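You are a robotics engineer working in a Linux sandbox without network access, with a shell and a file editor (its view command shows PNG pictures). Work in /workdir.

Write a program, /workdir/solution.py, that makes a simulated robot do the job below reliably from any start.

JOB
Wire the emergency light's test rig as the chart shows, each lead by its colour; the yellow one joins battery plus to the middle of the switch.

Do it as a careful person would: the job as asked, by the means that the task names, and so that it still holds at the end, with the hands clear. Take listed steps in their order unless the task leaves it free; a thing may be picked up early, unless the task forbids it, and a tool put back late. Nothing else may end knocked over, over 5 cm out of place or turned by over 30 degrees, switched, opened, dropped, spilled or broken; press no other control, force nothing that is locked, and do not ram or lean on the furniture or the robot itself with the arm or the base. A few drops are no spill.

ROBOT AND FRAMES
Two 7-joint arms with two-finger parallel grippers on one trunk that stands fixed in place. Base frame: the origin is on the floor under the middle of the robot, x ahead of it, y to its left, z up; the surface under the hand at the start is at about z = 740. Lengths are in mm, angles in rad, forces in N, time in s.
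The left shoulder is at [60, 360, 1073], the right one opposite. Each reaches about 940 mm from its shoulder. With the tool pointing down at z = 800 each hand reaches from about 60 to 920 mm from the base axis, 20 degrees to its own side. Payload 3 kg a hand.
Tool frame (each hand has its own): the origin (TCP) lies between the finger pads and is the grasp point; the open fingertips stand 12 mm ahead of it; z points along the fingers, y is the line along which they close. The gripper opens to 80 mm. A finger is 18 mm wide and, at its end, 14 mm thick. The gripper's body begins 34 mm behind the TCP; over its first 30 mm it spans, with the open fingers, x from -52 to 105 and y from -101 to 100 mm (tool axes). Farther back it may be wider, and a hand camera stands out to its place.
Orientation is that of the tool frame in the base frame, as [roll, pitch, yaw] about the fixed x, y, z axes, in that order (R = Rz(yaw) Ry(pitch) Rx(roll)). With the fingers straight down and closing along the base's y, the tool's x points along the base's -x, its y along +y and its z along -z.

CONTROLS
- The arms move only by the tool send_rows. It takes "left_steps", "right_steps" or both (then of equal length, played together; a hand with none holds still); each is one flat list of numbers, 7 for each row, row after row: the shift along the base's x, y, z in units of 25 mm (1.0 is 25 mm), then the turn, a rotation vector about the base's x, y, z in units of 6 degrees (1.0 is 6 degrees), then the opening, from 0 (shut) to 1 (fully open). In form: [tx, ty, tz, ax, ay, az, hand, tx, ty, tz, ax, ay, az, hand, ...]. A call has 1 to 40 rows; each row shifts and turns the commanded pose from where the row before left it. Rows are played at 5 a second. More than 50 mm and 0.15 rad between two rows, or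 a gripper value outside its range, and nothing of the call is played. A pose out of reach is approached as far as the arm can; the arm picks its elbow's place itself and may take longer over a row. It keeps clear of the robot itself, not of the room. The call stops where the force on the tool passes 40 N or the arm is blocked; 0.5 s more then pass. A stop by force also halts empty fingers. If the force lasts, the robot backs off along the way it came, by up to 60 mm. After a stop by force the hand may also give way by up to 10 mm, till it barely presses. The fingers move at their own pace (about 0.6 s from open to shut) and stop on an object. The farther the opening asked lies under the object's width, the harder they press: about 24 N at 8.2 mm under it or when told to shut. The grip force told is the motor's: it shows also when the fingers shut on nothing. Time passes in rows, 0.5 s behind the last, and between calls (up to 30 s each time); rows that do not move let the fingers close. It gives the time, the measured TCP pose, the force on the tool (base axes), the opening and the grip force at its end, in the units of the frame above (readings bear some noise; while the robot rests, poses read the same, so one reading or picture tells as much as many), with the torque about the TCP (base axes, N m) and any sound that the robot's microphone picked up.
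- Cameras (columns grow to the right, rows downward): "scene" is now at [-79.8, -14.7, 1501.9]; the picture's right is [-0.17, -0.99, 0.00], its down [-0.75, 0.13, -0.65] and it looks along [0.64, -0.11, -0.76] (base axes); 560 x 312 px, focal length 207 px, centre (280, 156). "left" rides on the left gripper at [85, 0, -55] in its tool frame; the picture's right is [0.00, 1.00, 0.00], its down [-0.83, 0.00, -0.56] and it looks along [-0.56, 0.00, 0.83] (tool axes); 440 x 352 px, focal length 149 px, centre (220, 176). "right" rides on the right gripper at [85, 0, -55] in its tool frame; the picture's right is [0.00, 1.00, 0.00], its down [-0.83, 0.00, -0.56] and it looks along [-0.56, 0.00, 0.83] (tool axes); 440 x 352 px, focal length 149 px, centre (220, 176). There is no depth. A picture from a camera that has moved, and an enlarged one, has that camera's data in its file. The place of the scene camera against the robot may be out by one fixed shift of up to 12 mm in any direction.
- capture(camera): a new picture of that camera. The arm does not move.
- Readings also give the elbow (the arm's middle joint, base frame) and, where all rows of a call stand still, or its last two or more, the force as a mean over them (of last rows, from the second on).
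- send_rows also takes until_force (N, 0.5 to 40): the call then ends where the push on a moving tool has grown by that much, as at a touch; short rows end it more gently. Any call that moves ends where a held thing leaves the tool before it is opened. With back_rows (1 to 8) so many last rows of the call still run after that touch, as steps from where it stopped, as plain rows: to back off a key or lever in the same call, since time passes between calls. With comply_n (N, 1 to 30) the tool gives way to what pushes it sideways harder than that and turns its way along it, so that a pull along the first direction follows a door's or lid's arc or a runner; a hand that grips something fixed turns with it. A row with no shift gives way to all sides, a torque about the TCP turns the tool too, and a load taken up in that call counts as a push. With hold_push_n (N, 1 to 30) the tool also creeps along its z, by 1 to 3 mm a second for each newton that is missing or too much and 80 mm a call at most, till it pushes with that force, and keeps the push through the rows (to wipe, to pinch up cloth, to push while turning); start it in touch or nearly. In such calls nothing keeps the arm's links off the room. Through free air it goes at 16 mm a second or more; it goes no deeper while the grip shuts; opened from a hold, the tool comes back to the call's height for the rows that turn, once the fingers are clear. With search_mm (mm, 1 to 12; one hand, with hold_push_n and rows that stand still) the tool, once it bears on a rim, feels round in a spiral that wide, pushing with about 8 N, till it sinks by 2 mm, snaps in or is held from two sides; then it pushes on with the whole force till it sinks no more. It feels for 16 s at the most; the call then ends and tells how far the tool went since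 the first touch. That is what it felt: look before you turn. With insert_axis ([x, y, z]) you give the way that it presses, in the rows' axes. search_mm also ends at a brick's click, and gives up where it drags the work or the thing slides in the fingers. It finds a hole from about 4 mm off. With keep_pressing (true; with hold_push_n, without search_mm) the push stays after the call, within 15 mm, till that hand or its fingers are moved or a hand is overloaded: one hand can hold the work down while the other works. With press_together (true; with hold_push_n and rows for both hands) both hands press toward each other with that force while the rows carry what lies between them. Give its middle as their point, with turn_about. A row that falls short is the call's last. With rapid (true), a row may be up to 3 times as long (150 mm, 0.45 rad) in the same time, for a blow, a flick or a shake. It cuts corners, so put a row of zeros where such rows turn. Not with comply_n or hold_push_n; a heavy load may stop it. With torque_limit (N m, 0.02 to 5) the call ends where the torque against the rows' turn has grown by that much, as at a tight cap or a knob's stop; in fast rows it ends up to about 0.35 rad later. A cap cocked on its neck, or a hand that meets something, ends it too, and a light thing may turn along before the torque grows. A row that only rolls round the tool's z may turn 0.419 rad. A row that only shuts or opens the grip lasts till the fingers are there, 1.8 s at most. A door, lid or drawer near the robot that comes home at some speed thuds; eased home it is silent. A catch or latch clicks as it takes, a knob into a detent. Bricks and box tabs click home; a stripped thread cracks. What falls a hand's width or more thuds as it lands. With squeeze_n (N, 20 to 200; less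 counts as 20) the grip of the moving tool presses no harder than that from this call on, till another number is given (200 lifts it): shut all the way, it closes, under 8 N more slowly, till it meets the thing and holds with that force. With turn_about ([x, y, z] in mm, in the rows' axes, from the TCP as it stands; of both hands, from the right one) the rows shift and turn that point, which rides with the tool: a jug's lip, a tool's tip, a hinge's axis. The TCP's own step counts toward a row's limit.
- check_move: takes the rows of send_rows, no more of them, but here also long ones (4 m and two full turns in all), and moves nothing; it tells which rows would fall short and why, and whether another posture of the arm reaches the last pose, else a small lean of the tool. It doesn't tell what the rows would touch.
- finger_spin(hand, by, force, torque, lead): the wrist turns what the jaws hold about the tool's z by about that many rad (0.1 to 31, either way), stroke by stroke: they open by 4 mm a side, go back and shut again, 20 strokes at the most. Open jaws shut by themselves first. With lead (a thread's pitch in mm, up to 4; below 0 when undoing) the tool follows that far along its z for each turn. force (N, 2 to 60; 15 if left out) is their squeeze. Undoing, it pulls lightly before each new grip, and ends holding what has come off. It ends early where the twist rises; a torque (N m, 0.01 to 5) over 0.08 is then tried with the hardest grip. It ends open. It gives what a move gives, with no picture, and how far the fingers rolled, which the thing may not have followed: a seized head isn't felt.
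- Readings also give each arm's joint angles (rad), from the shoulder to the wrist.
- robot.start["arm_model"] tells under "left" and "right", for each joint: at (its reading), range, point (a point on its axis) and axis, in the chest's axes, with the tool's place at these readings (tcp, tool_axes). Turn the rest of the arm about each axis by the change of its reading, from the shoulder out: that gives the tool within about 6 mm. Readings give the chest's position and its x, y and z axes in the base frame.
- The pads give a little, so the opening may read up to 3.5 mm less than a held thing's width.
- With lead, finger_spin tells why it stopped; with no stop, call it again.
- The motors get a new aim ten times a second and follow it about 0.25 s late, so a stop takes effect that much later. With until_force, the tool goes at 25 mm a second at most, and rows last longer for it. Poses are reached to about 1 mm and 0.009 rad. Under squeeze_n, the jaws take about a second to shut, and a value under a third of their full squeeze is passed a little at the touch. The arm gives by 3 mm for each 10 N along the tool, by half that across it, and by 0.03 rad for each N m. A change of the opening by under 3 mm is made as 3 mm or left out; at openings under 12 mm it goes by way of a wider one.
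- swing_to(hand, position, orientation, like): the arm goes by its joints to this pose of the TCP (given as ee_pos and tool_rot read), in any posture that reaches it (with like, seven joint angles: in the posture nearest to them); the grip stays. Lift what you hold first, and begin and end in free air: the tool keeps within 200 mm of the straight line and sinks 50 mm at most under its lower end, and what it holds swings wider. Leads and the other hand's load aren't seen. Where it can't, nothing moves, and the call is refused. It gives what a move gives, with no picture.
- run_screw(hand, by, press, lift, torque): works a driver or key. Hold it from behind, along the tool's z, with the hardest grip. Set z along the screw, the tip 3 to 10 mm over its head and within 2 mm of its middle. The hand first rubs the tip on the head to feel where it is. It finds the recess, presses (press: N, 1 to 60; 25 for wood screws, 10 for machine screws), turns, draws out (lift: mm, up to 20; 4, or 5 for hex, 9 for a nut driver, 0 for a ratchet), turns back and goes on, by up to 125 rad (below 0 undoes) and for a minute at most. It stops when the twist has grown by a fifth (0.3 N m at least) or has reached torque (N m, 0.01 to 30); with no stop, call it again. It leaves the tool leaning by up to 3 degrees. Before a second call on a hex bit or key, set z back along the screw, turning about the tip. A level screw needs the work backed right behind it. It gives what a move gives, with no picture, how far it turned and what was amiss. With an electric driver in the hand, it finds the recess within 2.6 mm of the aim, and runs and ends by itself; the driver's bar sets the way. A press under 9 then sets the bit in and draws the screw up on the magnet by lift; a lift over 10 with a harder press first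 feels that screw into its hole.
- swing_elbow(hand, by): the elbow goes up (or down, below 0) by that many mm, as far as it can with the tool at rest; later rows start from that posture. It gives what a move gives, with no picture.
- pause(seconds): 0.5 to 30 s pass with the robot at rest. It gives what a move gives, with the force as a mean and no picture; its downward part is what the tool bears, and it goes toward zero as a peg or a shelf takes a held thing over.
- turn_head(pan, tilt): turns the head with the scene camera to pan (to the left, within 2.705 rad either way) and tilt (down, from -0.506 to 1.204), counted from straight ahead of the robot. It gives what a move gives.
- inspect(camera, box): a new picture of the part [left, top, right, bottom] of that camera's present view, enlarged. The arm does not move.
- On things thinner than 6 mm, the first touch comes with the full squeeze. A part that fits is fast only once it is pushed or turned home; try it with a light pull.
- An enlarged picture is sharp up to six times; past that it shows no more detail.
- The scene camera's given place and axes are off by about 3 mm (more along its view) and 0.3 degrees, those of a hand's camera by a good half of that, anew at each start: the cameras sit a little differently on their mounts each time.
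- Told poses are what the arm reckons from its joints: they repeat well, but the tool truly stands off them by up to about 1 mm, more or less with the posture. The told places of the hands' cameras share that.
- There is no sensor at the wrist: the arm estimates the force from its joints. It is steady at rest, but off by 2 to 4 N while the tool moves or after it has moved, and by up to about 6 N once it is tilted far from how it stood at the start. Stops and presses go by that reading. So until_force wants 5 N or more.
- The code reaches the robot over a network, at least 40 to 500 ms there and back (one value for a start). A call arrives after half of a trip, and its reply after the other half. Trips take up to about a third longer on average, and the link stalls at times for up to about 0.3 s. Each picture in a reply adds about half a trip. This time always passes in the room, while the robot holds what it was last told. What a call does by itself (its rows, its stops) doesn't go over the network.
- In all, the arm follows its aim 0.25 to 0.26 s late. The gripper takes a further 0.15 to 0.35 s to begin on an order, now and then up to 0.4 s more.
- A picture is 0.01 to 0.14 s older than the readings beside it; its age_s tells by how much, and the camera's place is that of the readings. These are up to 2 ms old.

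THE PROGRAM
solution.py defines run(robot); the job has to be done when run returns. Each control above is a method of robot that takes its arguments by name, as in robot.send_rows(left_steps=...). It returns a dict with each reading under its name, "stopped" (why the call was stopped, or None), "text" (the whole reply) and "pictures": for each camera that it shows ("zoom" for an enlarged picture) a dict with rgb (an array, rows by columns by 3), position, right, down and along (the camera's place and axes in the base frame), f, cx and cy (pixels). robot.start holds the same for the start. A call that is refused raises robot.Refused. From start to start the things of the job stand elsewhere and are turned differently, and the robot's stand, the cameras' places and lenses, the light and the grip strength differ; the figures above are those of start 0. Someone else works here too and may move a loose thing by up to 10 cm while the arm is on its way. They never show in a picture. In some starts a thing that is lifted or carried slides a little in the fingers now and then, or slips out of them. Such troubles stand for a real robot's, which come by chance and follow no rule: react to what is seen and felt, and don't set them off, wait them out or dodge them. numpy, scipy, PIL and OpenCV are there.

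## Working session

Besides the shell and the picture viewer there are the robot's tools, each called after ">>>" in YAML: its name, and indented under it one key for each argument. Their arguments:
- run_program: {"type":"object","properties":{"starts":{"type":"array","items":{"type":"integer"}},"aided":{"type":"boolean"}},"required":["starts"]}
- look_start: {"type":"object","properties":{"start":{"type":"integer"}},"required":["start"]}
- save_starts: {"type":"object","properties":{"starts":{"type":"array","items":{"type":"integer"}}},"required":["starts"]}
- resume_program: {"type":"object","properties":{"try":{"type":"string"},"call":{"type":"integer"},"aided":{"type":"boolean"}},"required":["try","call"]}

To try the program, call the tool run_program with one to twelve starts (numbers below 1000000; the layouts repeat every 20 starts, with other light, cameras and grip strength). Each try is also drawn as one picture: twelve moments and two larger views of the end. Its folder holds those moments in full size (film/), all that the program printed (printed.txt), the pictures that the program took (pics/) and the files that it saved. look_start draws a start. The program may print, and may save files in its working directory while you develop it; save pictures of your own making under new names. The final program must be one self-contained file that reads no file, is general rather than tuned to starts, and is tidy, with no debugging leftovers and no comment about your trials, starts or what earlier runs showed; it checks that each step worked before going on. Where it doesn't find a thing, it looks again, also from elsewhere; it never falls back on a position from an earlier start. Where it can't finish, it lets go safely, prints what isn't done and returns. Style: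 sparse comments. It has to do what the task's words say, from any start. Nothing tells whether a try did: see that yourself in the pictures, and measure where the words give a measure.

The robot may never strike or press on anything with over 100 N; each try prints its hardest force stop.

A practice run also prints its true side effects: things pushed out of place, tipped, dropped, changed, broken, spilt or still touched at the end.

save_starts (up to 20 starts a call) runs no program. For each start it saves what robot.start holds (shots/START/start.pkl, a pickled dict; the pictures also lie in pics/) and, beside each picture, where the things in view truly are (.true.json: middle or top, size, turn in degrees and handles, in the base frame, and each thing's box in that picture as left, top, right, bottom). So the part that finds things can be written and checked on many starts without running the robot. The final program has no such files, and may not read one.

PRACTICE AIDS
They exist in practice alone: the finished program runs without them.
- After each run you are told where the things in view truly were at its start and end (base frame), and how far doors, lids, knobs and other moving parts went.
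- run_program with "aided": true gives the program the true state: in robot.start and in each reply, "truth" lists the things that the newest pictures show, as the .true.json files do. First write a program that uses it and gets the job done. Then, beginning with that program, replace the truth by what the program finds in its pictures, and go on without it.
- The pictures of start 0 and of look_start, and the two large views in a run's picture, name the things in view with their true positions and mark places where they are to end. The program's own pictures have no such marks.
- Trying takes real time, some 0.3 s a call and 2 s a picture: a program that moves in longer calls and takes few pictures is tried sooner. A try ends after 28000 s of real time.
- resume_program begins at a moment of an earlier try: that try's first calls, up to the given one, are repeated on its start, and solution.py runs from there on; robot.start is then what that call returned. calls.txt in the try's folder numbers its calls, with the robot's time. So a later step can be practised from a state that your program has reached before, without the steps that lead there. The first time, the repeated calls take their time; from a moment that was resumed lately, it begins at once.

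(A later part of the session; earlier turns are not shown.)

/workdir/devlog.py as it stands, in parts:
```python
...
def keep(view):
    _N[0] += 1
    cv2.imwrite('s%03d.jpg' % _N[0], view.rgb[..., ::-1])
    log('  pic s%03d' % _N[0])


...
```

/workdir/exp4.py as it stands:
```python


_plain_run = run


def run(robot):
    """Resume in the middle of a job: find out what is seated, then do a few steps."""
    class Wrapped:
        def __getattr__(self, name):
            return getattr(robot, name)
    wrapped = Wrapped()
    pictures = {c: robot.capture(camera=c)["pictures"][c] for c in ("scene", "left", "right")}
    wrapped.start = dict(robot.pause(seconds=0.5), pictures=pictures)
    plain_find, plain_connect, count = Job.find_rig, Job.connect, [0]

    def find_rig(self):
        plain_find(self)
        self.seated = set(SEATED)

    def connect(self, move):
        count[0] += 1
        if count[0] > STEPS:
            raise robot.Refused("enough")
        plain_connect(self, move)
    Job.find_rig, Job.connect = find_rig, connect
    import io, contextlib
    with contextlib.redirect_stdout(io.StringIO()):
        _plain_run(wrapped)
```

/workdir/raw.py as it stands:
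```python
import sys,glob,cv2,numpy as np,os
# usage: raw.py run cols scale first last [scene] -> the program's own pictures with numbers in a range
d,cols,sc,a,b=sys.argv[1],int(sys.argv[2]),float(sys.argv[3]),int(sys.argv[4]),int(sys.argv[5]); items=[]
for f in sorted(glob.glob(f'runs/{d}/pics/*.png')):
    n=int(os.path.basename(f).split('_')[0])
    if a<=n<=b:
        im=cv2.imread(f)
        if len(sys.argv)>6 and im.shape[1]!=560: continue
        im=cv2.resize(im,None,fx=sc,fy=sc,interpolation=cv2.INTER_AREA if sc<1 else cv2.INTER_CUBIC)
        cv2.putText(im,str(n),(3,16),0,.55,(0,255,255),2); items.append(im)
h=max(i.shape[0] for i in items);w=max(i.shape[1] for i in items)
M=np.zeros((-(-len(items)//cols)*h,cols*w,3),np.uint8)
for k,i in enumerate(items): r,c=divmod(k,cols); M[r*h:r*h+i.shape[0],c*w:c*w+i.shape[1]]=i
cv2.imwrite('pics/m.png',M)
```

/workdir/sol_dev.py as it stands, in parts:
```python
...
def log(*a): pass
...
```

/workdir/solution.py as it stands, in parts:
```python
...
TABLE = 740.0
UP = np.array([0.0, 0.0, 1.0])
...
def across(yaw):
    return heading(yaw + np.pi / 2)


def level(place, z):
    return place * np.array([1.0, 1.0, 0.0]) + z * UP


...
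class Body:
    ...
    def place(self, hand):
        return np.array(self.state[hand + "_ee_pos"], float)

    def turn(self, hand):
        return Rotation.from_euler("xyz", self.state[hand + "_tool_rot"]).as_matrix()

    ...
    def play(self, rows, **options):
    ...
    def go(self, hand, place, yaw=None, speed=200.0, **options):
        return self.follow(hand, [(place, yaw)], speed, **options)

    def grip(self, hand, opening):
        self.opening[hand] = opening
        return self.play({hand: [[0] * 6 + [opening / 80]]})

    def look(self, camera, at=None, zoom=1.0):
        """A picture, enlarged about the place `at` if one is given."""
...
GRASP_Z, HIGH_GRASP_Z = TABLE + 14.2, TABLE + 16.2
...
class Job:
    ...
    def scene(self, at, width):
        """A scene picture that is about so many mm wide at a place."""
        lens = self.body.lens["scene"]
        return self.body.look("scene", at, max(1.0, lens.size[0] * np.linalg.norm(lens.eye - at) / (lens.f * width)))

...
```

View /workdir/pics/m.png

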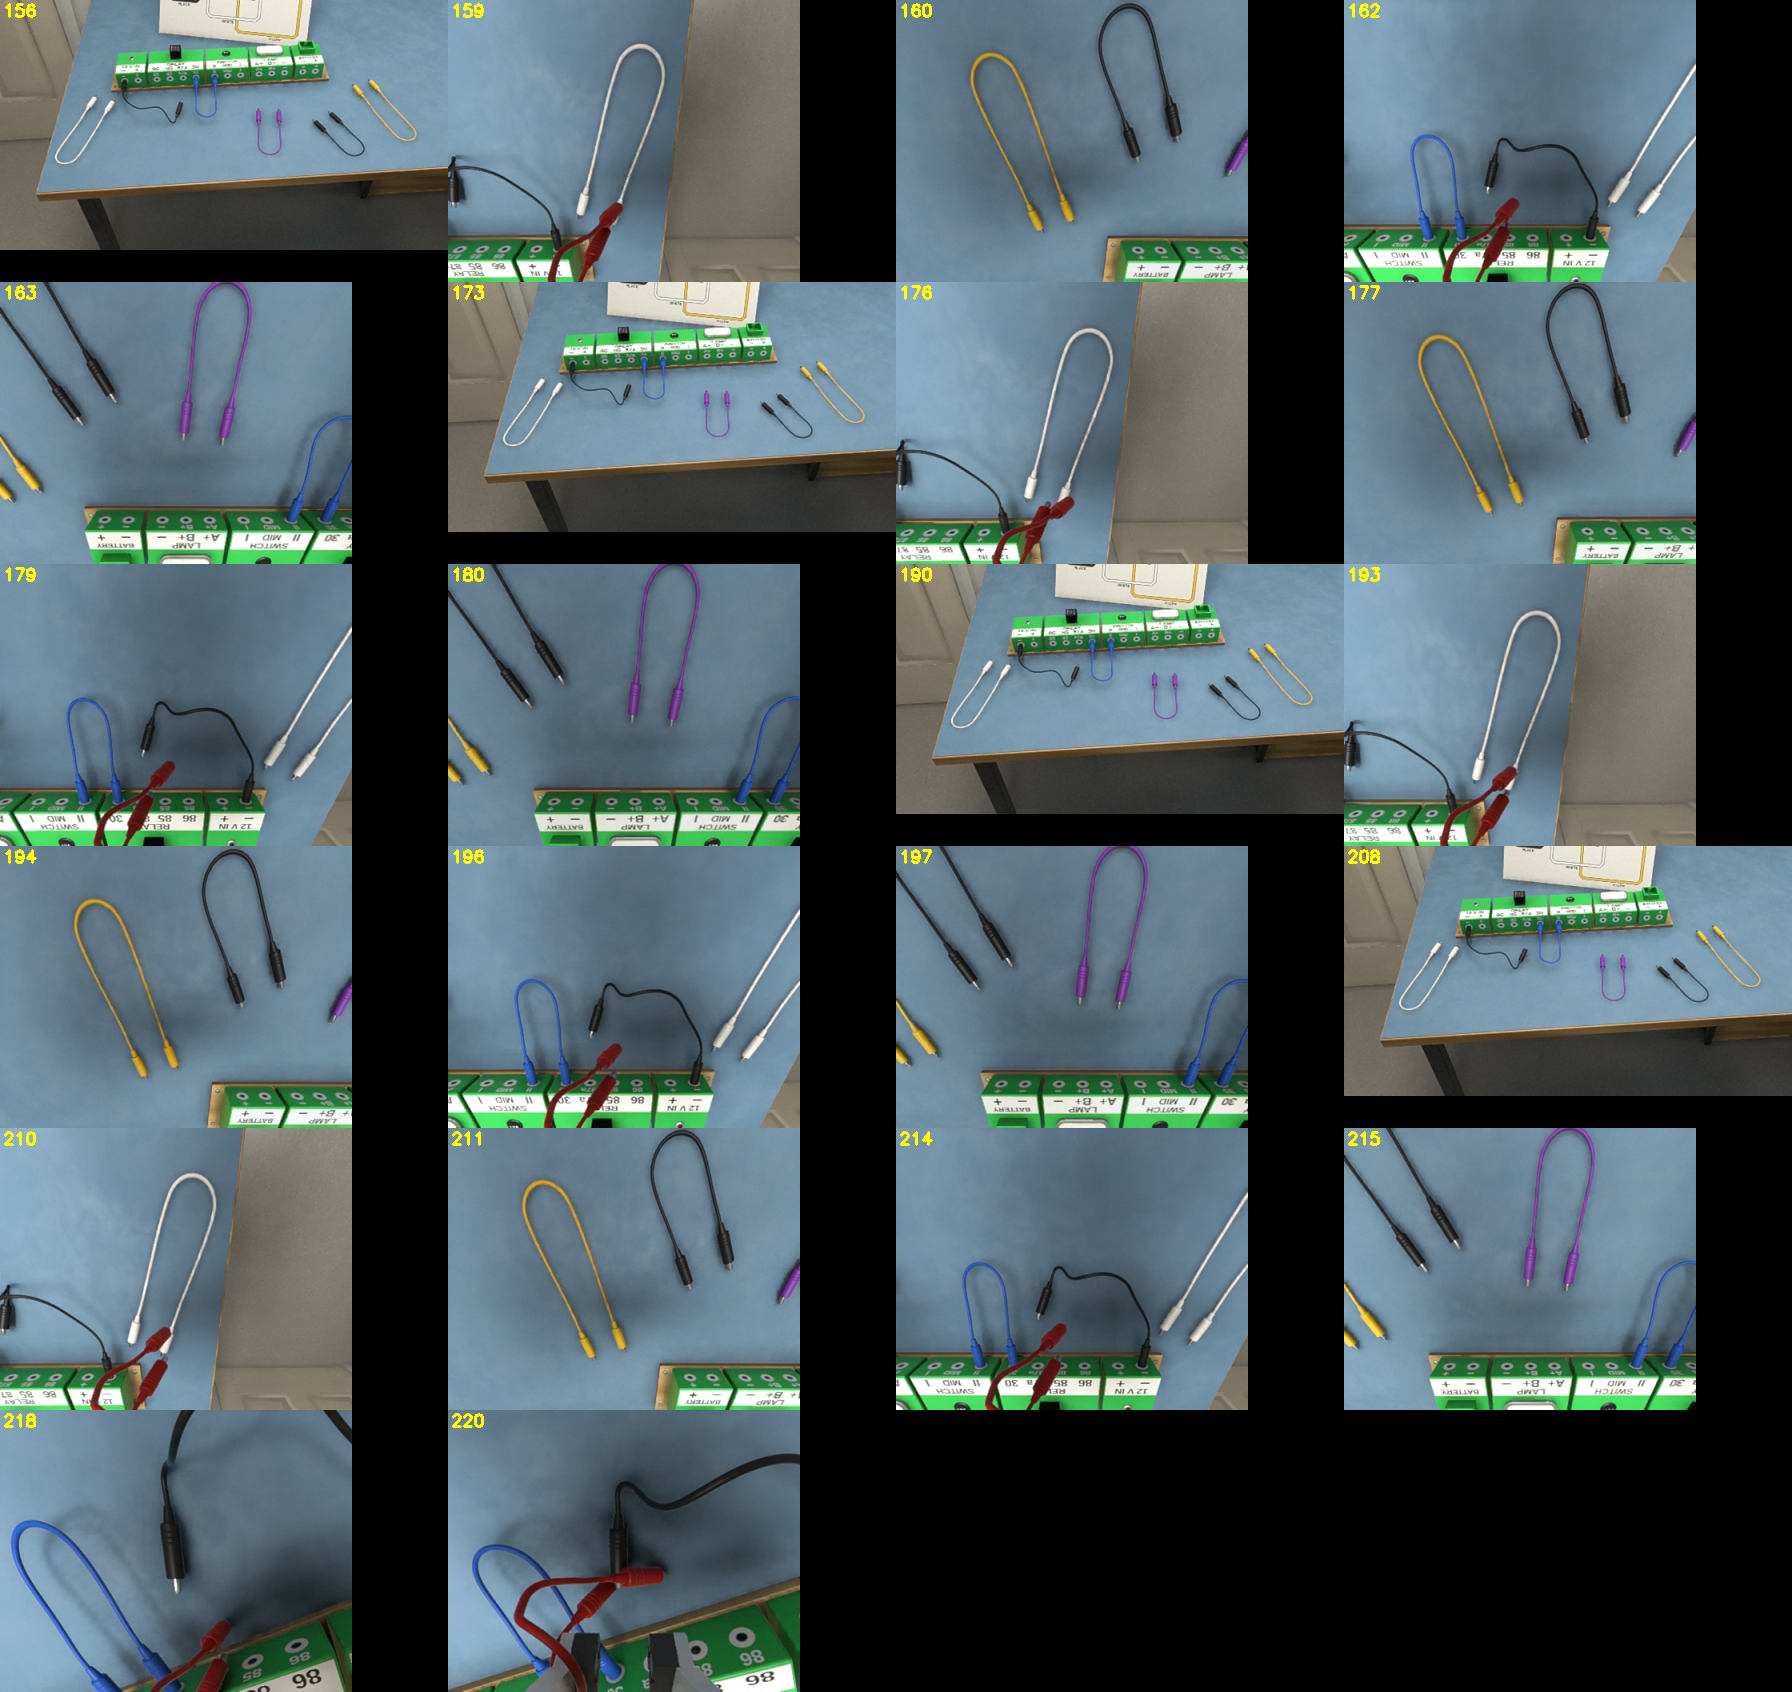

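```bash
cd /workdir && cat mkexp.sh exp.py; cat > t24.py <<'E'
import glob,re,numpy as np
rows=[]
for d in sorted(glob.glob('runs/026*')+glob.glob('runs/027*')+glob.glob('runs/036*')+glob.glob('runs/042*')):
    L=open(d+'/log.txt').read().split('\n'); cur=None
    for l in L:
        if l.startswith('=='): cur=dict(d=d[5:],h=' '.join(l.split()[1:4]),cost=None,tr=[]); rows.append(cur)
        if cur is None: continue
        if l.startswith('grasp'): cur['cost']=float(l.split('cost')[1].split()[0]); cur['entry']=l.split()[-1]; cur['rev']='rev True' in l
        if l.startswith('TROUBLE'): cur['tr'].append(l[8:40])
        if 'pop' in l: cur['tr'].append('POP')
rows=[r for r in rows if r['cost'] is not None]
for r in rows: r['c']=r['cost']%500-100*r['rev']
print(len(rows), np.percentile([r['c'] for r in rows],[50,75,90,95,99]))
for r in sorted(rows,key=lambda r:-r['c'])[:28]: print(r['d'],r['h'],round(r['c']),r['entry'],r['tr'])
E
python t24.py
```

```text
cd /workdir; cat src/[a-f]_*.py devlog.py exp4.py > solution.py; echo "SEATED, STEPS = $1, $2" >> solution.py


def run(robot):
    job = Job(robot); b = job.body
    job.find_rig(); rig = job.rig; job.park()
    v = job.scene(rig.point(0, 150, TABLE), 1000); job.bench['scene'] = bench_tint(v, rig); s = job.sight('scene', v)
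    plug = max(job.plugs_in(s, 'purple', rig.point(0, 150), 600)[:2], key=lambda p: p.middle[1])
    plug, g = job.study(plug, 8); log(plug, g); h = g.hand
    g.place[2] = HIGH_GRASP_Z
    job.pick(g)
    def tr():
        t = robot.capture(camera=h).get('truth', [])
        log('   truth', [(x['centre'], x['yaw'], x['tilt']) for x in t if x['name'] == 'purple plug'], b.place(h))
    def st(tag):
        tx = b.state['text'].split('\n'); log(tag, b.state['t'], rig.local(b.place(h)), b.place(h), b.force(h), b.width(h), b.state['stopped'], [l for l in tx if not l.startswith(('left', 'right', 'chest', 'head p', 't:'))], [k for k in b.state if not k.startswith(('left', 'right'))][-4:])
    tr()
    z = b.place(h)[2] + 30; tip = (plug.along(25) - b.place(h)) @ heading(g.yaw); U = SOCKET_U[8]
    job.move(h, [(level(b.place(h), CARRY_Z), None), (rig.point(U, 52, CARRY_Z), rig.yaw), (rig.point(U, 52, z), rig.yaw)], 100)
    view = b.look(h, rig.socket(8), 4); px = find_rings(view, rig, (U - 7, U + 7), 7); spot = view.on_level(px, SOCKET_Z); log('ring', rig.local(spot), tip)
    U = rig.local(spot[0])[0]
    def pull():
        for k in range(9):
            b.go(h, b.place(h) - 3 * heading(rig.yaw), None, 8); st('   pull')
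            if rig.local(b.place(h))[1] > tip + 1: break
    for du, dz, mode in ((0, 0, 0), (2.5, 0, 0), (0, 2.5, 0), (0, -2.5, 0), (0, 0, 1), (4, 0, 1), (0, 4, 1), (0, -5, 1), (3.5, 0, 0)):
        job.move(h, [(rig.point(U + du, tip + 4, z + dz), rig.yaw)], 20); st(f'TEST {du} {dz} {mode}')
        if mode: b.play({h: [[0] * 7] * 5}, hold_push_n=22, search_mm=6, insert_axis=list(heading(rig.yaw)))
        else: b.go(h, rig.point(U + du, tip - 17, z + dz), rig.yaw, 6, until_force=22)
        st(' pushed'); tr(); pull()
    b.grip(h, 24); job.move(h, [(level(b.place(h), 860), None)])
    r = robot.check_move(**{h + '_steps': [0, 0, 0, 0, 0, -25, 0.3]}); log(r['text'], list(r))
    for yaw in (0, 0.5, 1.0, 1.57, 3.14):
        job.move(h, [(rig.point(150, 135, 860), yaw), (rig.point(150, 135, 756), yaw)], 120)
        b.go(h, rig.point(150, 20, 756), yaw, 20, until_force=6); st(f'outline {yaw}')
        job.move(h, [(rig.point(150, 135, 760), yaw), (rig.point(150, 135, 860), yaw)], 150)
709 [33.21  36.33  41.426 53.854 76.39 ]
036_start50 433.2 blue 6 130 -80 ['the fingers did not get hold of ']
027_start96 573.8 red 1 109 36 []
026_start103 163.4 black 3 102 12 ['the fingers did not get hold of ']
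036_start50 473.5 blue 6 91 -12 []
027_start115 50.4 red 1 90 0 []
036_start50 316.4 blue 6 88 -12 ['the fingers did not get hold of ']
036_start50 349.6 blue 6 86 0 ['the fingers did not get hold of ']
027_start96 291.6 red 1 77 36 ['the fingers did not get hold of ']
026_start103 204.4 red 2 74 -24 []
036_start129 401.3 white 9 73 0 []
027_start96 323.5 red 1 73 36 ['the fingers did not get hold of ']
036_start50 174.5 blue 6 72 -24 ['the fingers did not get hold of ']
036_start40 86.2 red 2 71 -36 ['the fingers did not get hold of ']
026_start109 60.0 red 1 67 0 ['the left arm was stopped: stoppe']
042_start120 89.4 black 3 66 0 []
026_start106 86.7 black 3 66 -36 []
027_start117 220.9 black 3 65 0 []
026_start100 336.1 black 0 65 0 []
027_start117 192.3 red 2 64 -12 []
026_start108 88.4 red 1 64 0 []
026_start108 399.4 white 9 63 0 []
026_start100 254.8 red 2 63 -12 []
026_start103 55.6 purple 10 62 0 []
026_start101 379.9 yellow 7 62 0 []
036_start123 219.8 red 2 62 0 []
036_start41 384.1 yellow 7 62 0 []
026_start103 182.5 red 2 60 -12 ['the fingers did not get hold of ']
036_start41 236.9 purple 10 60 0 []
```

```bash
cd /workdir && cat exp4.py; sh mkexp.sh "[0,5,6]" 1
```

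```text
_plain_run = run


def run(robot):
    """Resume in the middle of a job: find out what is seated, then do a few steps."""
    class Wrapped:
        def __getattr__(self, name):
            return getattr(robot, name)
    wrapped = Wrapped()
    pictures = {c: robot.capture(camera=c)["pictures"][c] for c in ("scene", "left", "right")}
    wrapped.start = dict(robot.pause(seconds=0.5), pictures=pictures)
    plain_find, plain_connect, count = Job.find_rig, Job.connect, [0]

    def find_rig(self):
        plain_find(self)
        self.seated = set(SEATED)

    def connect(self, move):
        count[0] += 1
        if count[0] > STEPS:
            raise robot.Refused("enough")
        plain_connect(self, move)
    Job.find_rig, Job.connect = find_rig, connect
    import io, contextlib
    with contextlib.redirect_stdout(io.StringIO()):
        _plain_run(wrapped)
```

>>> resume_program:
  try: "043_start1000"
  call: 61

```text
start 1000: the program ran to its end; ended at 196 s after 52 calls; force stops 0; side effects: none; picture: runs/044_start1000/film.png
truly, at the start (base frame, mm): white patch lead middle [591.0, 301.0, 742.0]; white plug middle [699.0, 288.0, 746.0], turned -110.0 degrees; white plug middle [683.0, 242.0, 746.0], turned -110.0 degrees; red patch lead middle [514.0, 124.0, 743.0]; red plug middle [569.0, 175.0, 746.0], turned -65.0 degrees; red plug middle [589.0, 132.0, 746.0], turned -65.0 degrees; black patch lead middle [578.0, 101.0, 743.0]; black plug middle [659.0, 118.0, 746.0], turned -111.0 degrees; black plug middle [642.0, 73.0, 746.0], turned -111.0 degrees; blue patch lead middle [519.0, -36.0, 743.0]; blue plug middle [580.0, 6.0, 746.0], turned -74.0 degrees; blue plug middle [593.0, -40.0, 746.0], turned -74.0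 degrees; purple patch lead middle [550.0, -127.0, 743.0]; purple plug middle [623.0, -111.0, 746.0], turned -96.0 degrees; purple plug middle [618.0, -159.0, 746.0], turned -96.0 degrees; black patch lead middle [531.0, -303.0, 743.0]
truly, at the end (base frame, mm): white patch lead middle [591.0, 301.0, 742.0]; white plug middle [699.0, 288.0, 746.0], turned -110.0 degrees; white plug middle [683.0, 242.0, 746.0], turned -110.0 degrees; red patch lead middle [625.0, 130.0, 756.0]; red plug middle [589.0, 218.0, 746.0], turned 5.0 degrees; red plug middle [723.0, 128.0, 776.0], turned -90.0 degrees; black patch lead middle [609.0, 189.0, 756.0]; black plug middle [723.0, 206.0, 776.0], turned -90.0 degrees; black plug middle [541.0, 103.0, 746.0], turned 142.0 degrees; blue patch lead middle [653.0, 11.0, 770.0]; blue plug middle [723.0, 32.0, 776.0], turned -90.0 degrees; blue plug middle [723.0, -13.0, 776.0], turned -91.0 degrees; purple patch lead middle [550.0, -127.0, 743.0]; purple plug middle [623.0, -111.0, 746.0], turned -96.0 degrees; purple plug middle [618.0, -159.0, 746.0], turned -96.0 degrees; black patch lead middle [531.0, -303.0, 743.0]
```

```bash
cd /workdir && cat runs/044_start1000/log.txt; python seq.py 044_start1000 2 0.8 0 1000 paint
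```

```text
fits [738.55 -30.15 776.  ] {'scene': array([0., 0., 0.]), 'left': array([ 1.24,  1.19, -3.42]), 'right': array([-1.24, -0.42,  1.43])}
  pic s001
== 122.5 red 2 [-170.86  143.39] yaw 0.45 
  pic s002
  pic s003
plug [-172.14  141.32] 745.93 yaw 0.45 pitch 0.01 misfit 0.02
grasp left [595.41 141.41 754.2 ] 0.45 rev False direct True cost 36.48 op 24.0 entry 0
down [595.1 141.9 753.4] [0.2 0.7 0. ] 23.6
shut [595.1 141.8 753.5] [ 0.5  0.5 -0.4] 10.6
  pic s004
ring [-158.25   -0.27] -158.0
   * 147.1 snap None 
push [-158.35   18.65] 0.0 28.11 7.5 10.6 [-21.5   6.5   4.2]
  pic s005
== 152.5 black 0 [0 0] yaw 0 RELAY
down [720.3 206.1 784.2] [ 0.1  0.2 -1. ] 20.6
shut [720.3 206.8 783.9] [-0.5  1.3 -0.2] 10.4
   * 167.2 pop None 
pulled 10.4 [ 0.   1.2 -1. ]
  pic s006
ring [-236.34    0.33] -236.0
   * 191.0 snap None 
push [-236.65   19.15] 0.1 28.45 7.9 10.4 [-24.    4.1   8.1]
  pic s007
== 195.9 red 1 [-246.36  152.01] yaw 1.64 
END 4 [0, 1, 0, 0, 0, 0, 0]
```

View /workdir/pics/m.png

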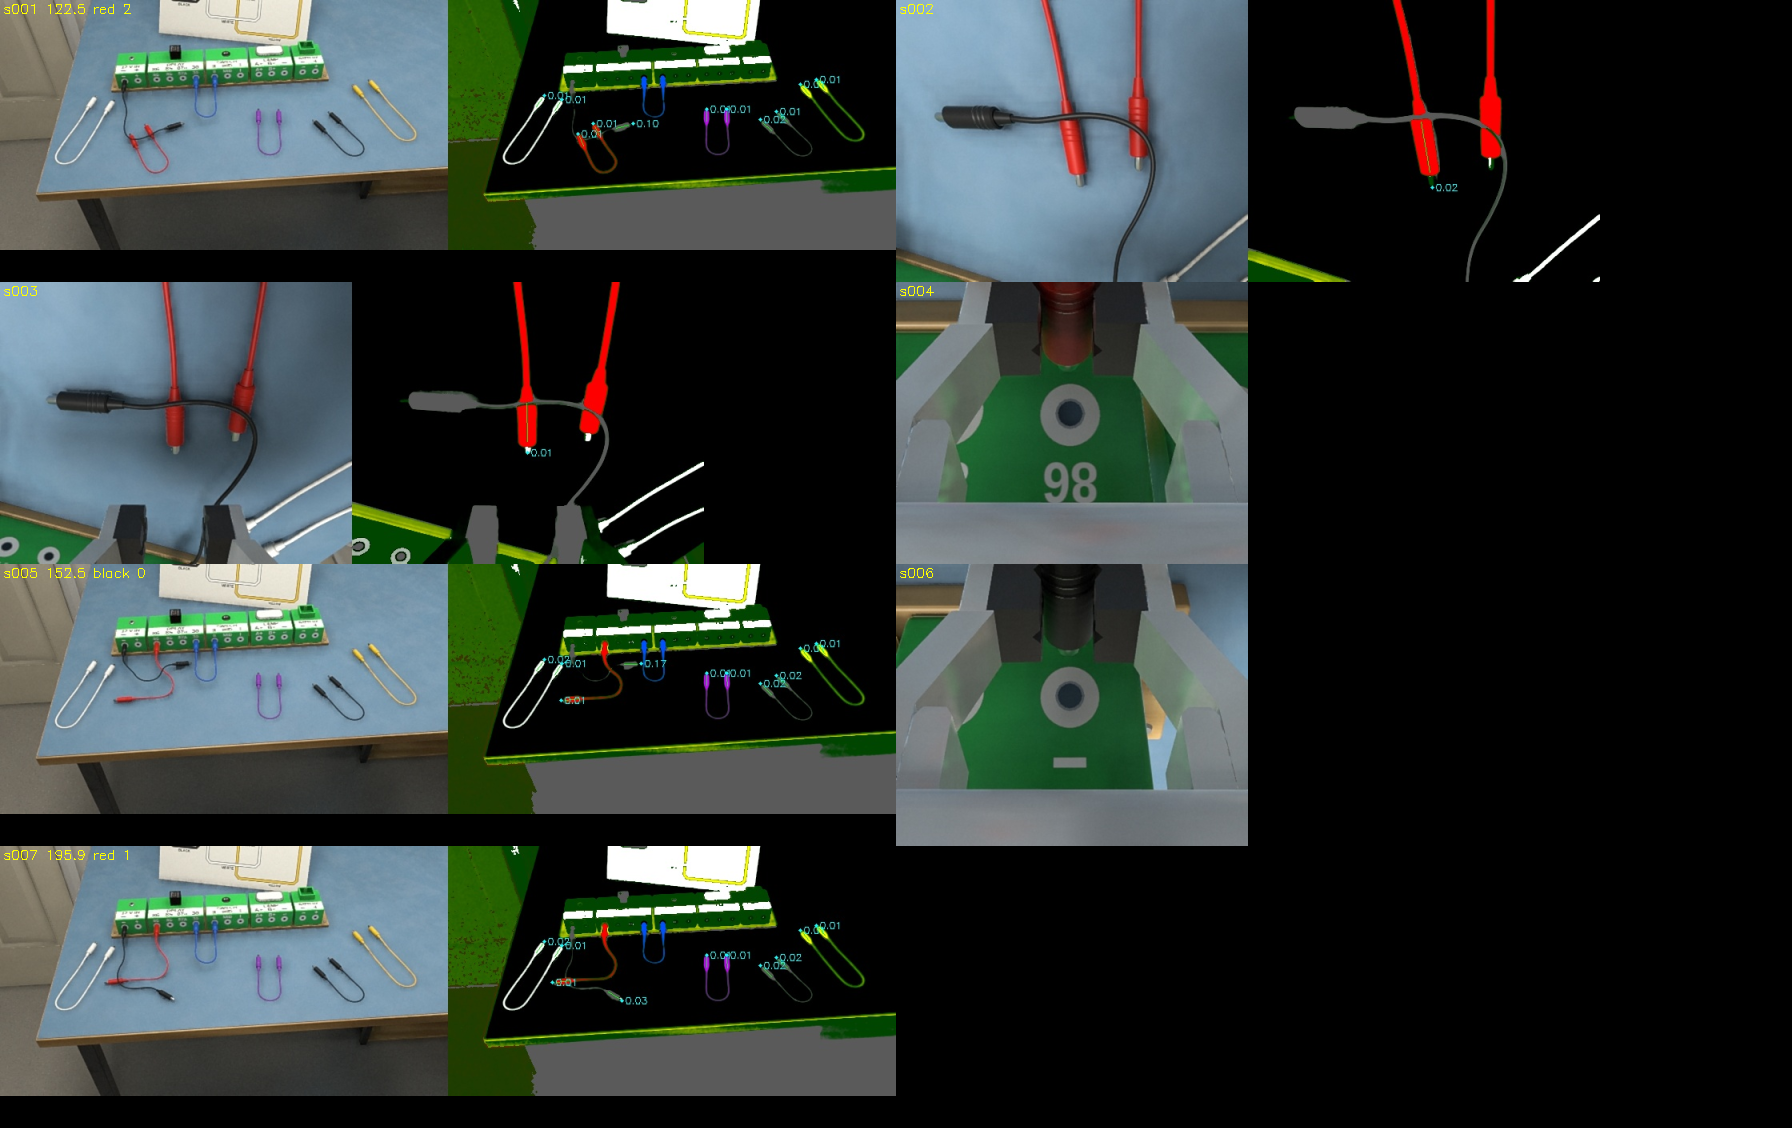

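```bash
cd /workdir && cat > exp9.py <<'E'


def run(robot):
    class Wrapped:
        def __getattr__(self, name):
            return getattr(robot, name)
    wrapped = Wrapped()
    pictures = {c: robot.capture(camera=c)["pictures"][c] for c in ("scene", "left", "right")}
    wrapped.start = dict(robot.pause(seconds=0.5), pictures=pictures)
    job = Job(wrapped); b = job.body; h = "left"
    b.opening = {"left": 20.0, "right": 20.0}
    def pics():
        keep(b.look(h, b.place(h), 1.5)); keep(job.scene(b.place(h) - 30 * UP, 420))
    b.go(h, np.array([480, 250, 1000.0]), 1.5); pics()
    b.go(h, np.array([480, 250, 1000.0]), 0.0); pics()
    b.go(h, np.array([480, 250, 830.0]), 0.0); pics()
    b.grip(h, 80.0); b.go(h, np.array([480, 250, 900.0]), 0.0); pics()
    b.grip(h, 0.0); pics()
E
cat src/[a-f]_*.py devlog.py exp9.py > solution.py
```

```text
(no output)
```

>>> resume_program:
  try: "043_start1000"
  call: 107

```text
start 1000: the program ran to its end; ended at 225 s after 20 calls; force stops 0; side effects: wr red lead is still touched; picture: runs/045_start1000/film.png
truly, at the start (base frame, mm): white patch lead middle [591.0, 301.0, 742.0]; white plug middle [699.0, 288.0, 746.0], turned -110.0 degrees; white plug middle [683.0, 242.0, 746.0], turned -110.0 degrees; red patch lead middle [514.0, 124.0, 743.0]; red plug middle [569.0, 175.0, 746.0], turned -65.0 degrees; red plug middle [589.0, 132.0, 746.0], turned -65.0 degrees; black patch lead middle [578.0, 101.0, 743.0]; black plug middle [659.0, 118.0, 746.0], turned -111.0 degrees; black plug middle [642.0, 73.0, 746.0], turned -111.0 degrees; blue patch lead middle [519.0, -36.0, 743.0]; blue plug middle [580.0, 6.0, 746.0], turned -74.0 degrees; blue plug middle [593.0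, -40.0, 746.0], turned -74.0 degrees; purple patch lead middle [550.0, -127.0, 743.0]; purple plug middle [623.0, -111.0, 746.0], turned -96.0 degrees; purple plug middle [618.0, -159.0, 746.0], turned -96.0 degrees; black patch lead middle [531.0, -303.0, 743.0]
truly, at the end (base frame, mm): white patch lead middle [591.0, 301.0, 742.0]; white plug middle [699.0, 288.0, 746.0], turned -110.0 degrees; white plug middle [683.0, 242.0, 746.0], turned -110.0 degrees; red patch lead middle [481.0, 236.0, 875.0]; red plug middle [493.0, 239.0, 818.0], turned 177.0 degrees; red plug middle [474.0, 248.0, 800.0], turned -180.0 degrees; black patch lead middle [639.0, 144.0, 776.0]; black plug middle [723.0, 206.0, 776.0], turned -90.0 degrees; black plug middle [660.0, 75.0, 749.0], turned 98.0 degrees; blue patch lead middle [653.0, 11.0, 770.0]; blue plug middle [723.0, 32.0, 776.0], turned -90.0 degrees; blue plug middle [723.0, -13.0, 776.0], turned -91.0 degrees; purple patch lead middle [550.0, -127.0, 743.0]; purple plug middle [623.0, -111.0, 746.0], turned -96.0 degrees; purple plug middle [618.0, -159.0, 746.0], turned -96.0 degrees; black patch lead middle [531.0, -303.0, 743.0]
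```

```bash
cd /workdir && python raw.py 045_start1000 4 0.85 3 1000
```

```text
(no output)
```

View /workdir/pics/m.png

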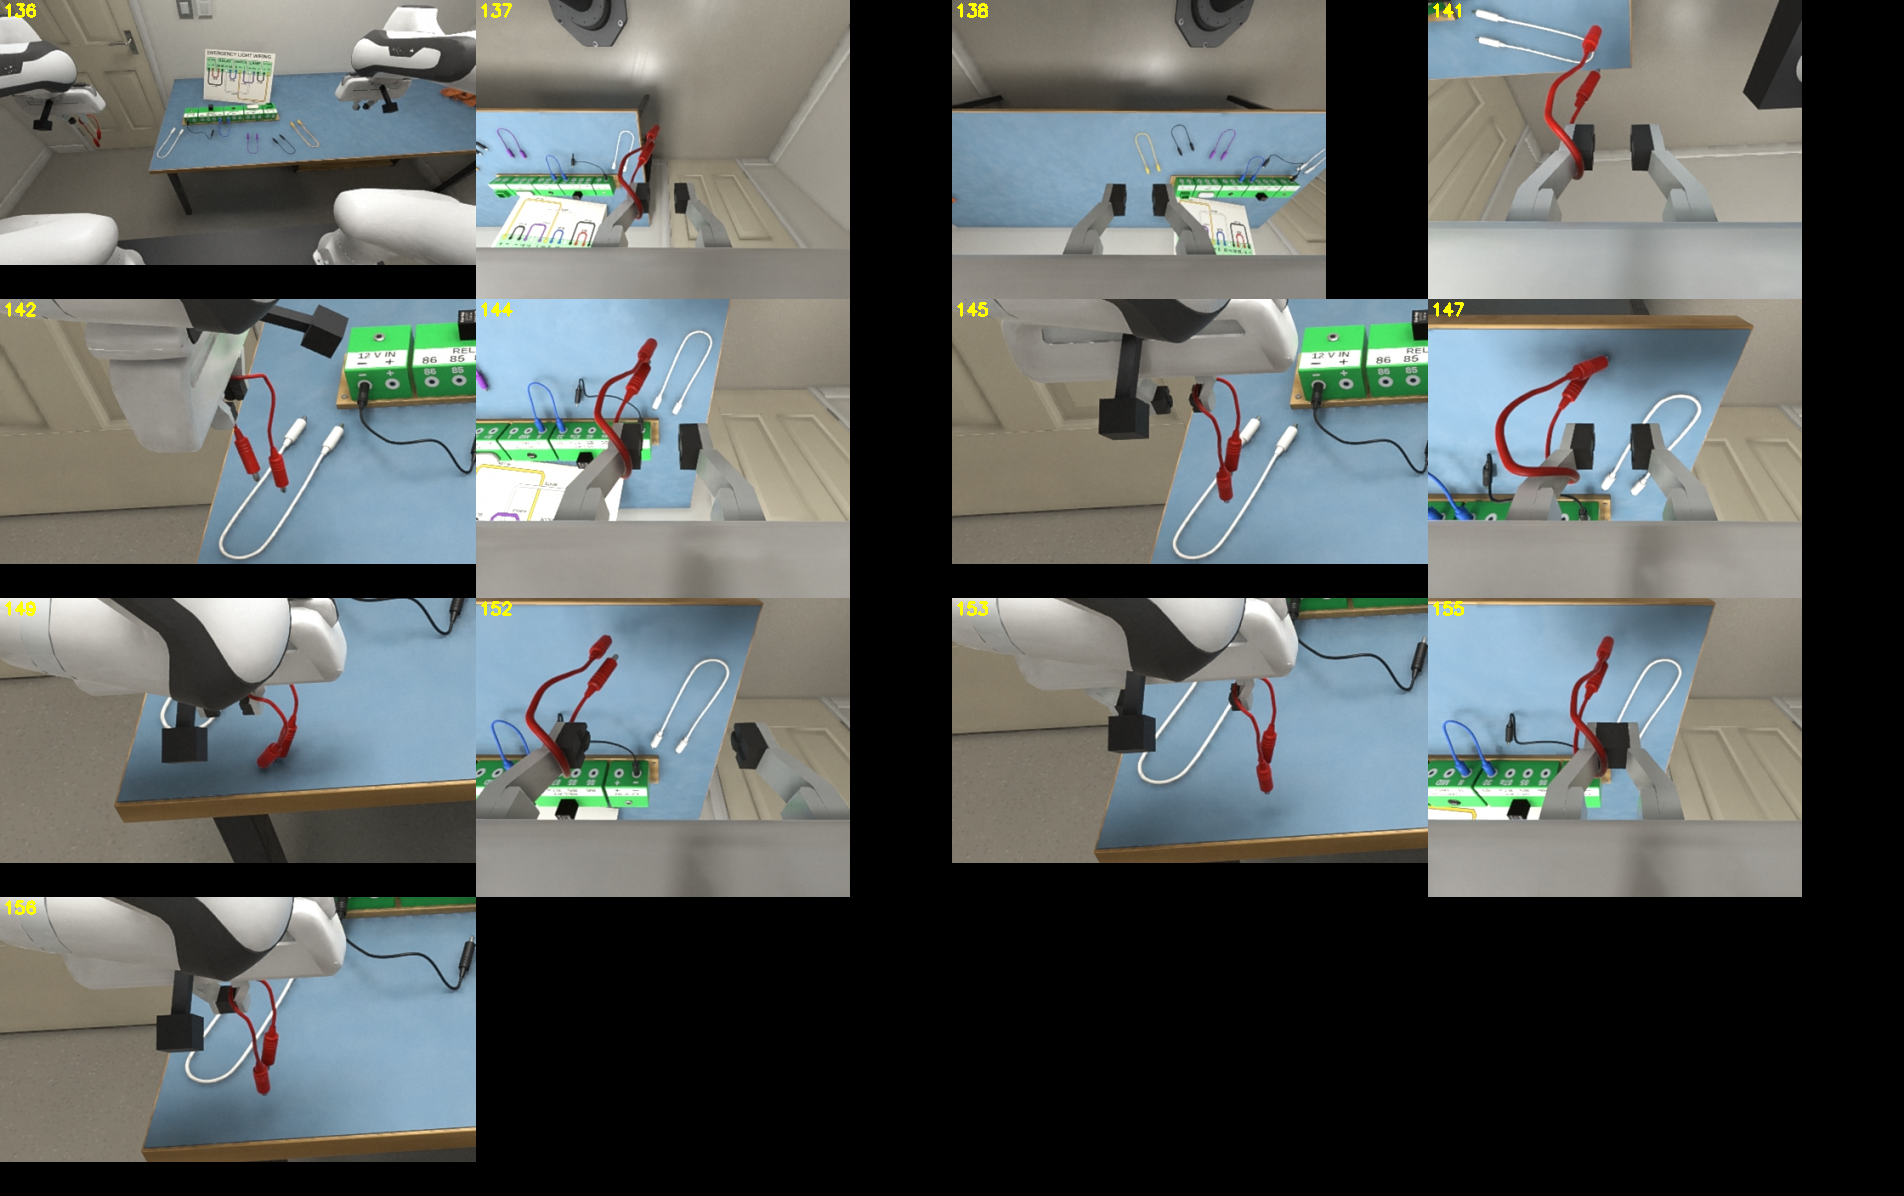

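```bash
cd /workdir && cat > exp9.py <<'E'


def run(robot):
    class Wrapped:
        def __getattr__(self, name):
            return getattr(robot, name)
    wrapped = Wrapped()
    pictures = {c: robot.capture(camera=c)["pictures"][c] for c in ("scene", "left", "right")}
    wrapped.start = dict(robot.pause(seconds=0.5), pictures=pictures)
    job = Job(wrapped); b = job.body; h = "left"
    b.opening = {"left": 20.0, "right": 20.0}
    def pics():
        keep(b.look(h, b.place(h), 1.2))
    spot = np.array([545, 110, GRASP_Z + 2]); way = across(0) * SIGN
    b.grip(h, 12.0)
    b.go(h, level(spot - 70 * way, TABLE + 150), YAW)
    b.go(h, level(spot - 70 * way, TABLE + 105), YAW, 60)
    b.go(h, spot, YAW, 60); pics()
    b.grip(h, 80.0); pics()
    b.go(h, spot - BACK * way, YAW, 60); pics()
    b.go(h, level(spot - BACK * way, TABLE + 150), YAW, 60); pics()
E
cat src/[a-f]_*.py devlog.py exp9.py > solution.py; echo "SIGN, YAW, BACK = -1, -np.pi/2, 45" >> solution.py
```

```text
(no output)
```

>>> resume_program:
  try: "043_start1000"
  call: 107

```text
start 1000: the program ran to its end; ended at 226 s after 15 calls; force stops 0; side effects: wr red lead is still touched; picture: runs/046_start1000/film.png
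truly, at the start (base frame, mm): white patch lead middle [591.0, 301.0, 742.0]; white plug middle [699.0, 288.0, 746.0], turned -110.0 degrees; white plug middle [683.0, 242.0, 746.0], turned -110.0 degrees; red patch lead middle [514.0, 124.0, 743.0]; red plug middle [569.0, 175.0, 746.0], turned -65.0 degrees; red plug middle [589.0, 132.0, 746.0], turned -65.0 degrees; black patch lead middle [578.0, 101.0, 743.0]; black plug middle [659.0, 118.0, 746.0], turned -111.0 degrees; black plug middle [642.0, 73.0, 746.0], turned -111.0 degrees; blue patch lead middle [519.0, -36.0, 743.0]; blue plug middle [580.0, 6.0, 746.0], turned -74.0 degrees; blue plug middle [593.0, -40.0, 746.0], turned -74.0 degrees; purple patch lead middle [550.0, -127.0, 743.0]; purple plug middle [623.0, -111.0, 746.0], turned -96.0 degrees; purple plug middle [618.0, -159.0, 746.0], turned -96.0 degrees; black patch lead middle [531.0, -303.0, 743.0]
truly, at the end (base frame, mm): white patch lead middle [591.0, 301.0, 742.0]; white plug middle [699.0, 288.0, 746.0], turned -110.0 degrees; white plug middle [683.0, 242.0, 746.0], turned -110.0 degrees; red patch lead middle [494.0, 152.0, 866.0]; red plug middle [501.0, 143.0, 808.0], turned 96.0 degrees; red plug middle [508.0, 163.0, 793.0], turned 99.0 degrees; black patch lead middle [639.0, 145.0, 776.0]; black plug middle [723.0, 206.0, 776.0], turned -90.0 degrees; black plug middle [661.0, 77.0, 748.0], turned 93.0 degrees; blue patch lead middle [653.0, 11.0, 770.0]; blue plug middle [723.0, 32.0, 776.0], turned -90.0 degrees; blue plug middle [723.0, -13.0, 776.0], turned -91.0 degrees; purple patch lead middle [550.0, -127.0, 743.0]; purple plug middle [623.0, -111.0, 746.0], turned -96.0 degrees; purple plug middle [618.0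, -159.0, 746.0], turned -96.0 degrees; black patch lead middle [531.0, -303.0, 743.0]
```

```bash
cd /workdir && python raw.py 046_start1000 4 0.85 139 1000
```

```text
(no output)
```

View /workdir/pics/m.png

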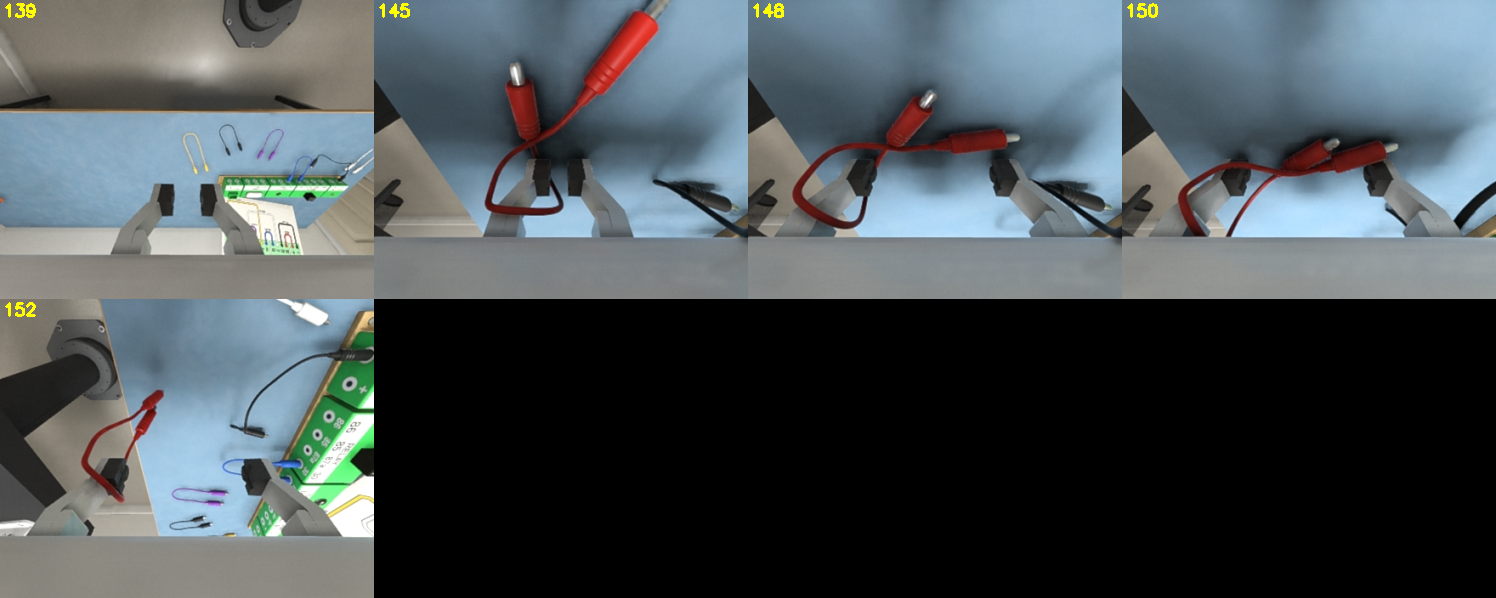

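```bash
cd /workdir && cat > exp9.py <<'E'


def run(robot):
    class Wrapped:
        def __getattr__(self, name):
            return getattr(robot, name)
    wrapped = Wrapped()
    pictures = {c: robot.capture(camera=c)["pictures"][c] for c in ("scene", "left", "right")}
    wrapped.start = dict(robot.pause(seconds=0.5), pictures=pictures)
    job = Job(wrapped); b = job.body; h = "left"
    b.opening = {"left": 20.0, "right": 20.0}
    def pics():
        keep(b.look(h, b.place(h), 1.2))
    spot = np.array([575, 110, TABLE + 115])
    b.opening[h] = 60
    b.go(h, spot + 50 * UP, 0.0)
    b.go(h, spot, 0.0, 60); pics()
    for k in (1, -1, -1, 1):
        for _ in range(2):
            b.play({h: [[0, 0, 0, SIGN * k, 0, 0, 0.75]] * 4 + [[0] * 6 + [0.75]] * 3})
            if abs(b.turn(h)[1, 2]) > 0.1: pics()
    b.go(h, spot + 60 * UP, 0.0, 60); pics()
E
cat src/[a-f]_*.py devlog.py exp9.py > solution.py; echo "SIGN = 1" >> solution.py
```

```text
(no output)
```

>>> resume_program:
  try: "043_start1000"
  call: 107

```text
start 1000: the program ran to its end; ended at 236 s after 23 calls; force stops 0; side effects: wr red lead is still touched; picture: runs/047_start1000/film.png
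truly, at the start (base frame, mm): white patch lead middle [591.0, 301.0, 742.0]; white plug middle [699.0, 288.0, 746.0], turned -110.0 degrees; white plug middle [683.0, 242.0, 746.0], turned -110.0 degrees; red patch lead middle [514.0, 124.0, 743.0]; red plug middle [569.0, 175.0, 746.0], turned -65.0 degrees; red plug middle [589.0, 132.0, 746.0], turned -65.0 degrees; black patch lead middle [578.0, 101.0, 743.0]; black plug middle [659.0, 118.0, 746.0], turned -111.0 degrees; black plug middle [642.0, 73.0, 746.0], turned -111.0 degrees; blue patch lead middle [519.0, -36.0, 743.0]; blue plug middle [580.0, 6.0, 746.0], turned -74.0 degrees; blue plug middle [593.0, -40.0, 746.0], turned -74.0 degrees; purple patch lead middle [550.0, -127.0, 743.0]; purple plug middle [623.0, -111.0, 746.0], turned -96.0 degrees; purple plug middle [618.0, -159.0, 746.0], turned -96.0 degrees; black patch lead middle [531.0, -303.0, 743.0]
truly, at the end (base frame, mm): white patch lead middle [591.0, 301.0, 742.0]; white plug middle [699.0, 288.0, 746.0], turned -110.0 degrees; white plug middle [683.0, 242.0, 746.0], turned -110.0 degrees; red patch lead middle [575.0, 66.0, 890.0]; red plug middle [587.0, 70.0, 834.0], turned 179.0 degrees; red plug middle [567.0, 79.0, 814.0], turned -176.0 degrees; black patch lead middle [639.0, 144.0, 776.0]; black plug middle [723.0, 206.0, 776.0], turned -90.0 degrees; black plug middle [660.0, 75.0, 749.0], turned 98.0 degrees; blue patch lead middle [653.0, 11.0, 770.0]; blue plug middle [723.0, 32.0, 776.0], turned -90.0 degrees; blue plug middle [723.0, -13.0, 776.0], turned -91.0 degrees; purple patch lead middle [550.0, -127.0, 743.0]; purple plug middle [623.0, -111.0, 746.0], turned -96.0 degrees; purple plug middle [618.0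, -159.0, 746.0], turned -96.0 degrees; black patch lead middle [531.0, -303.0, 743.0]
```

```bash
cd /workdir && python raw.py 047_start1000 4 0.85 140 1000
```

```text
(no output)
```

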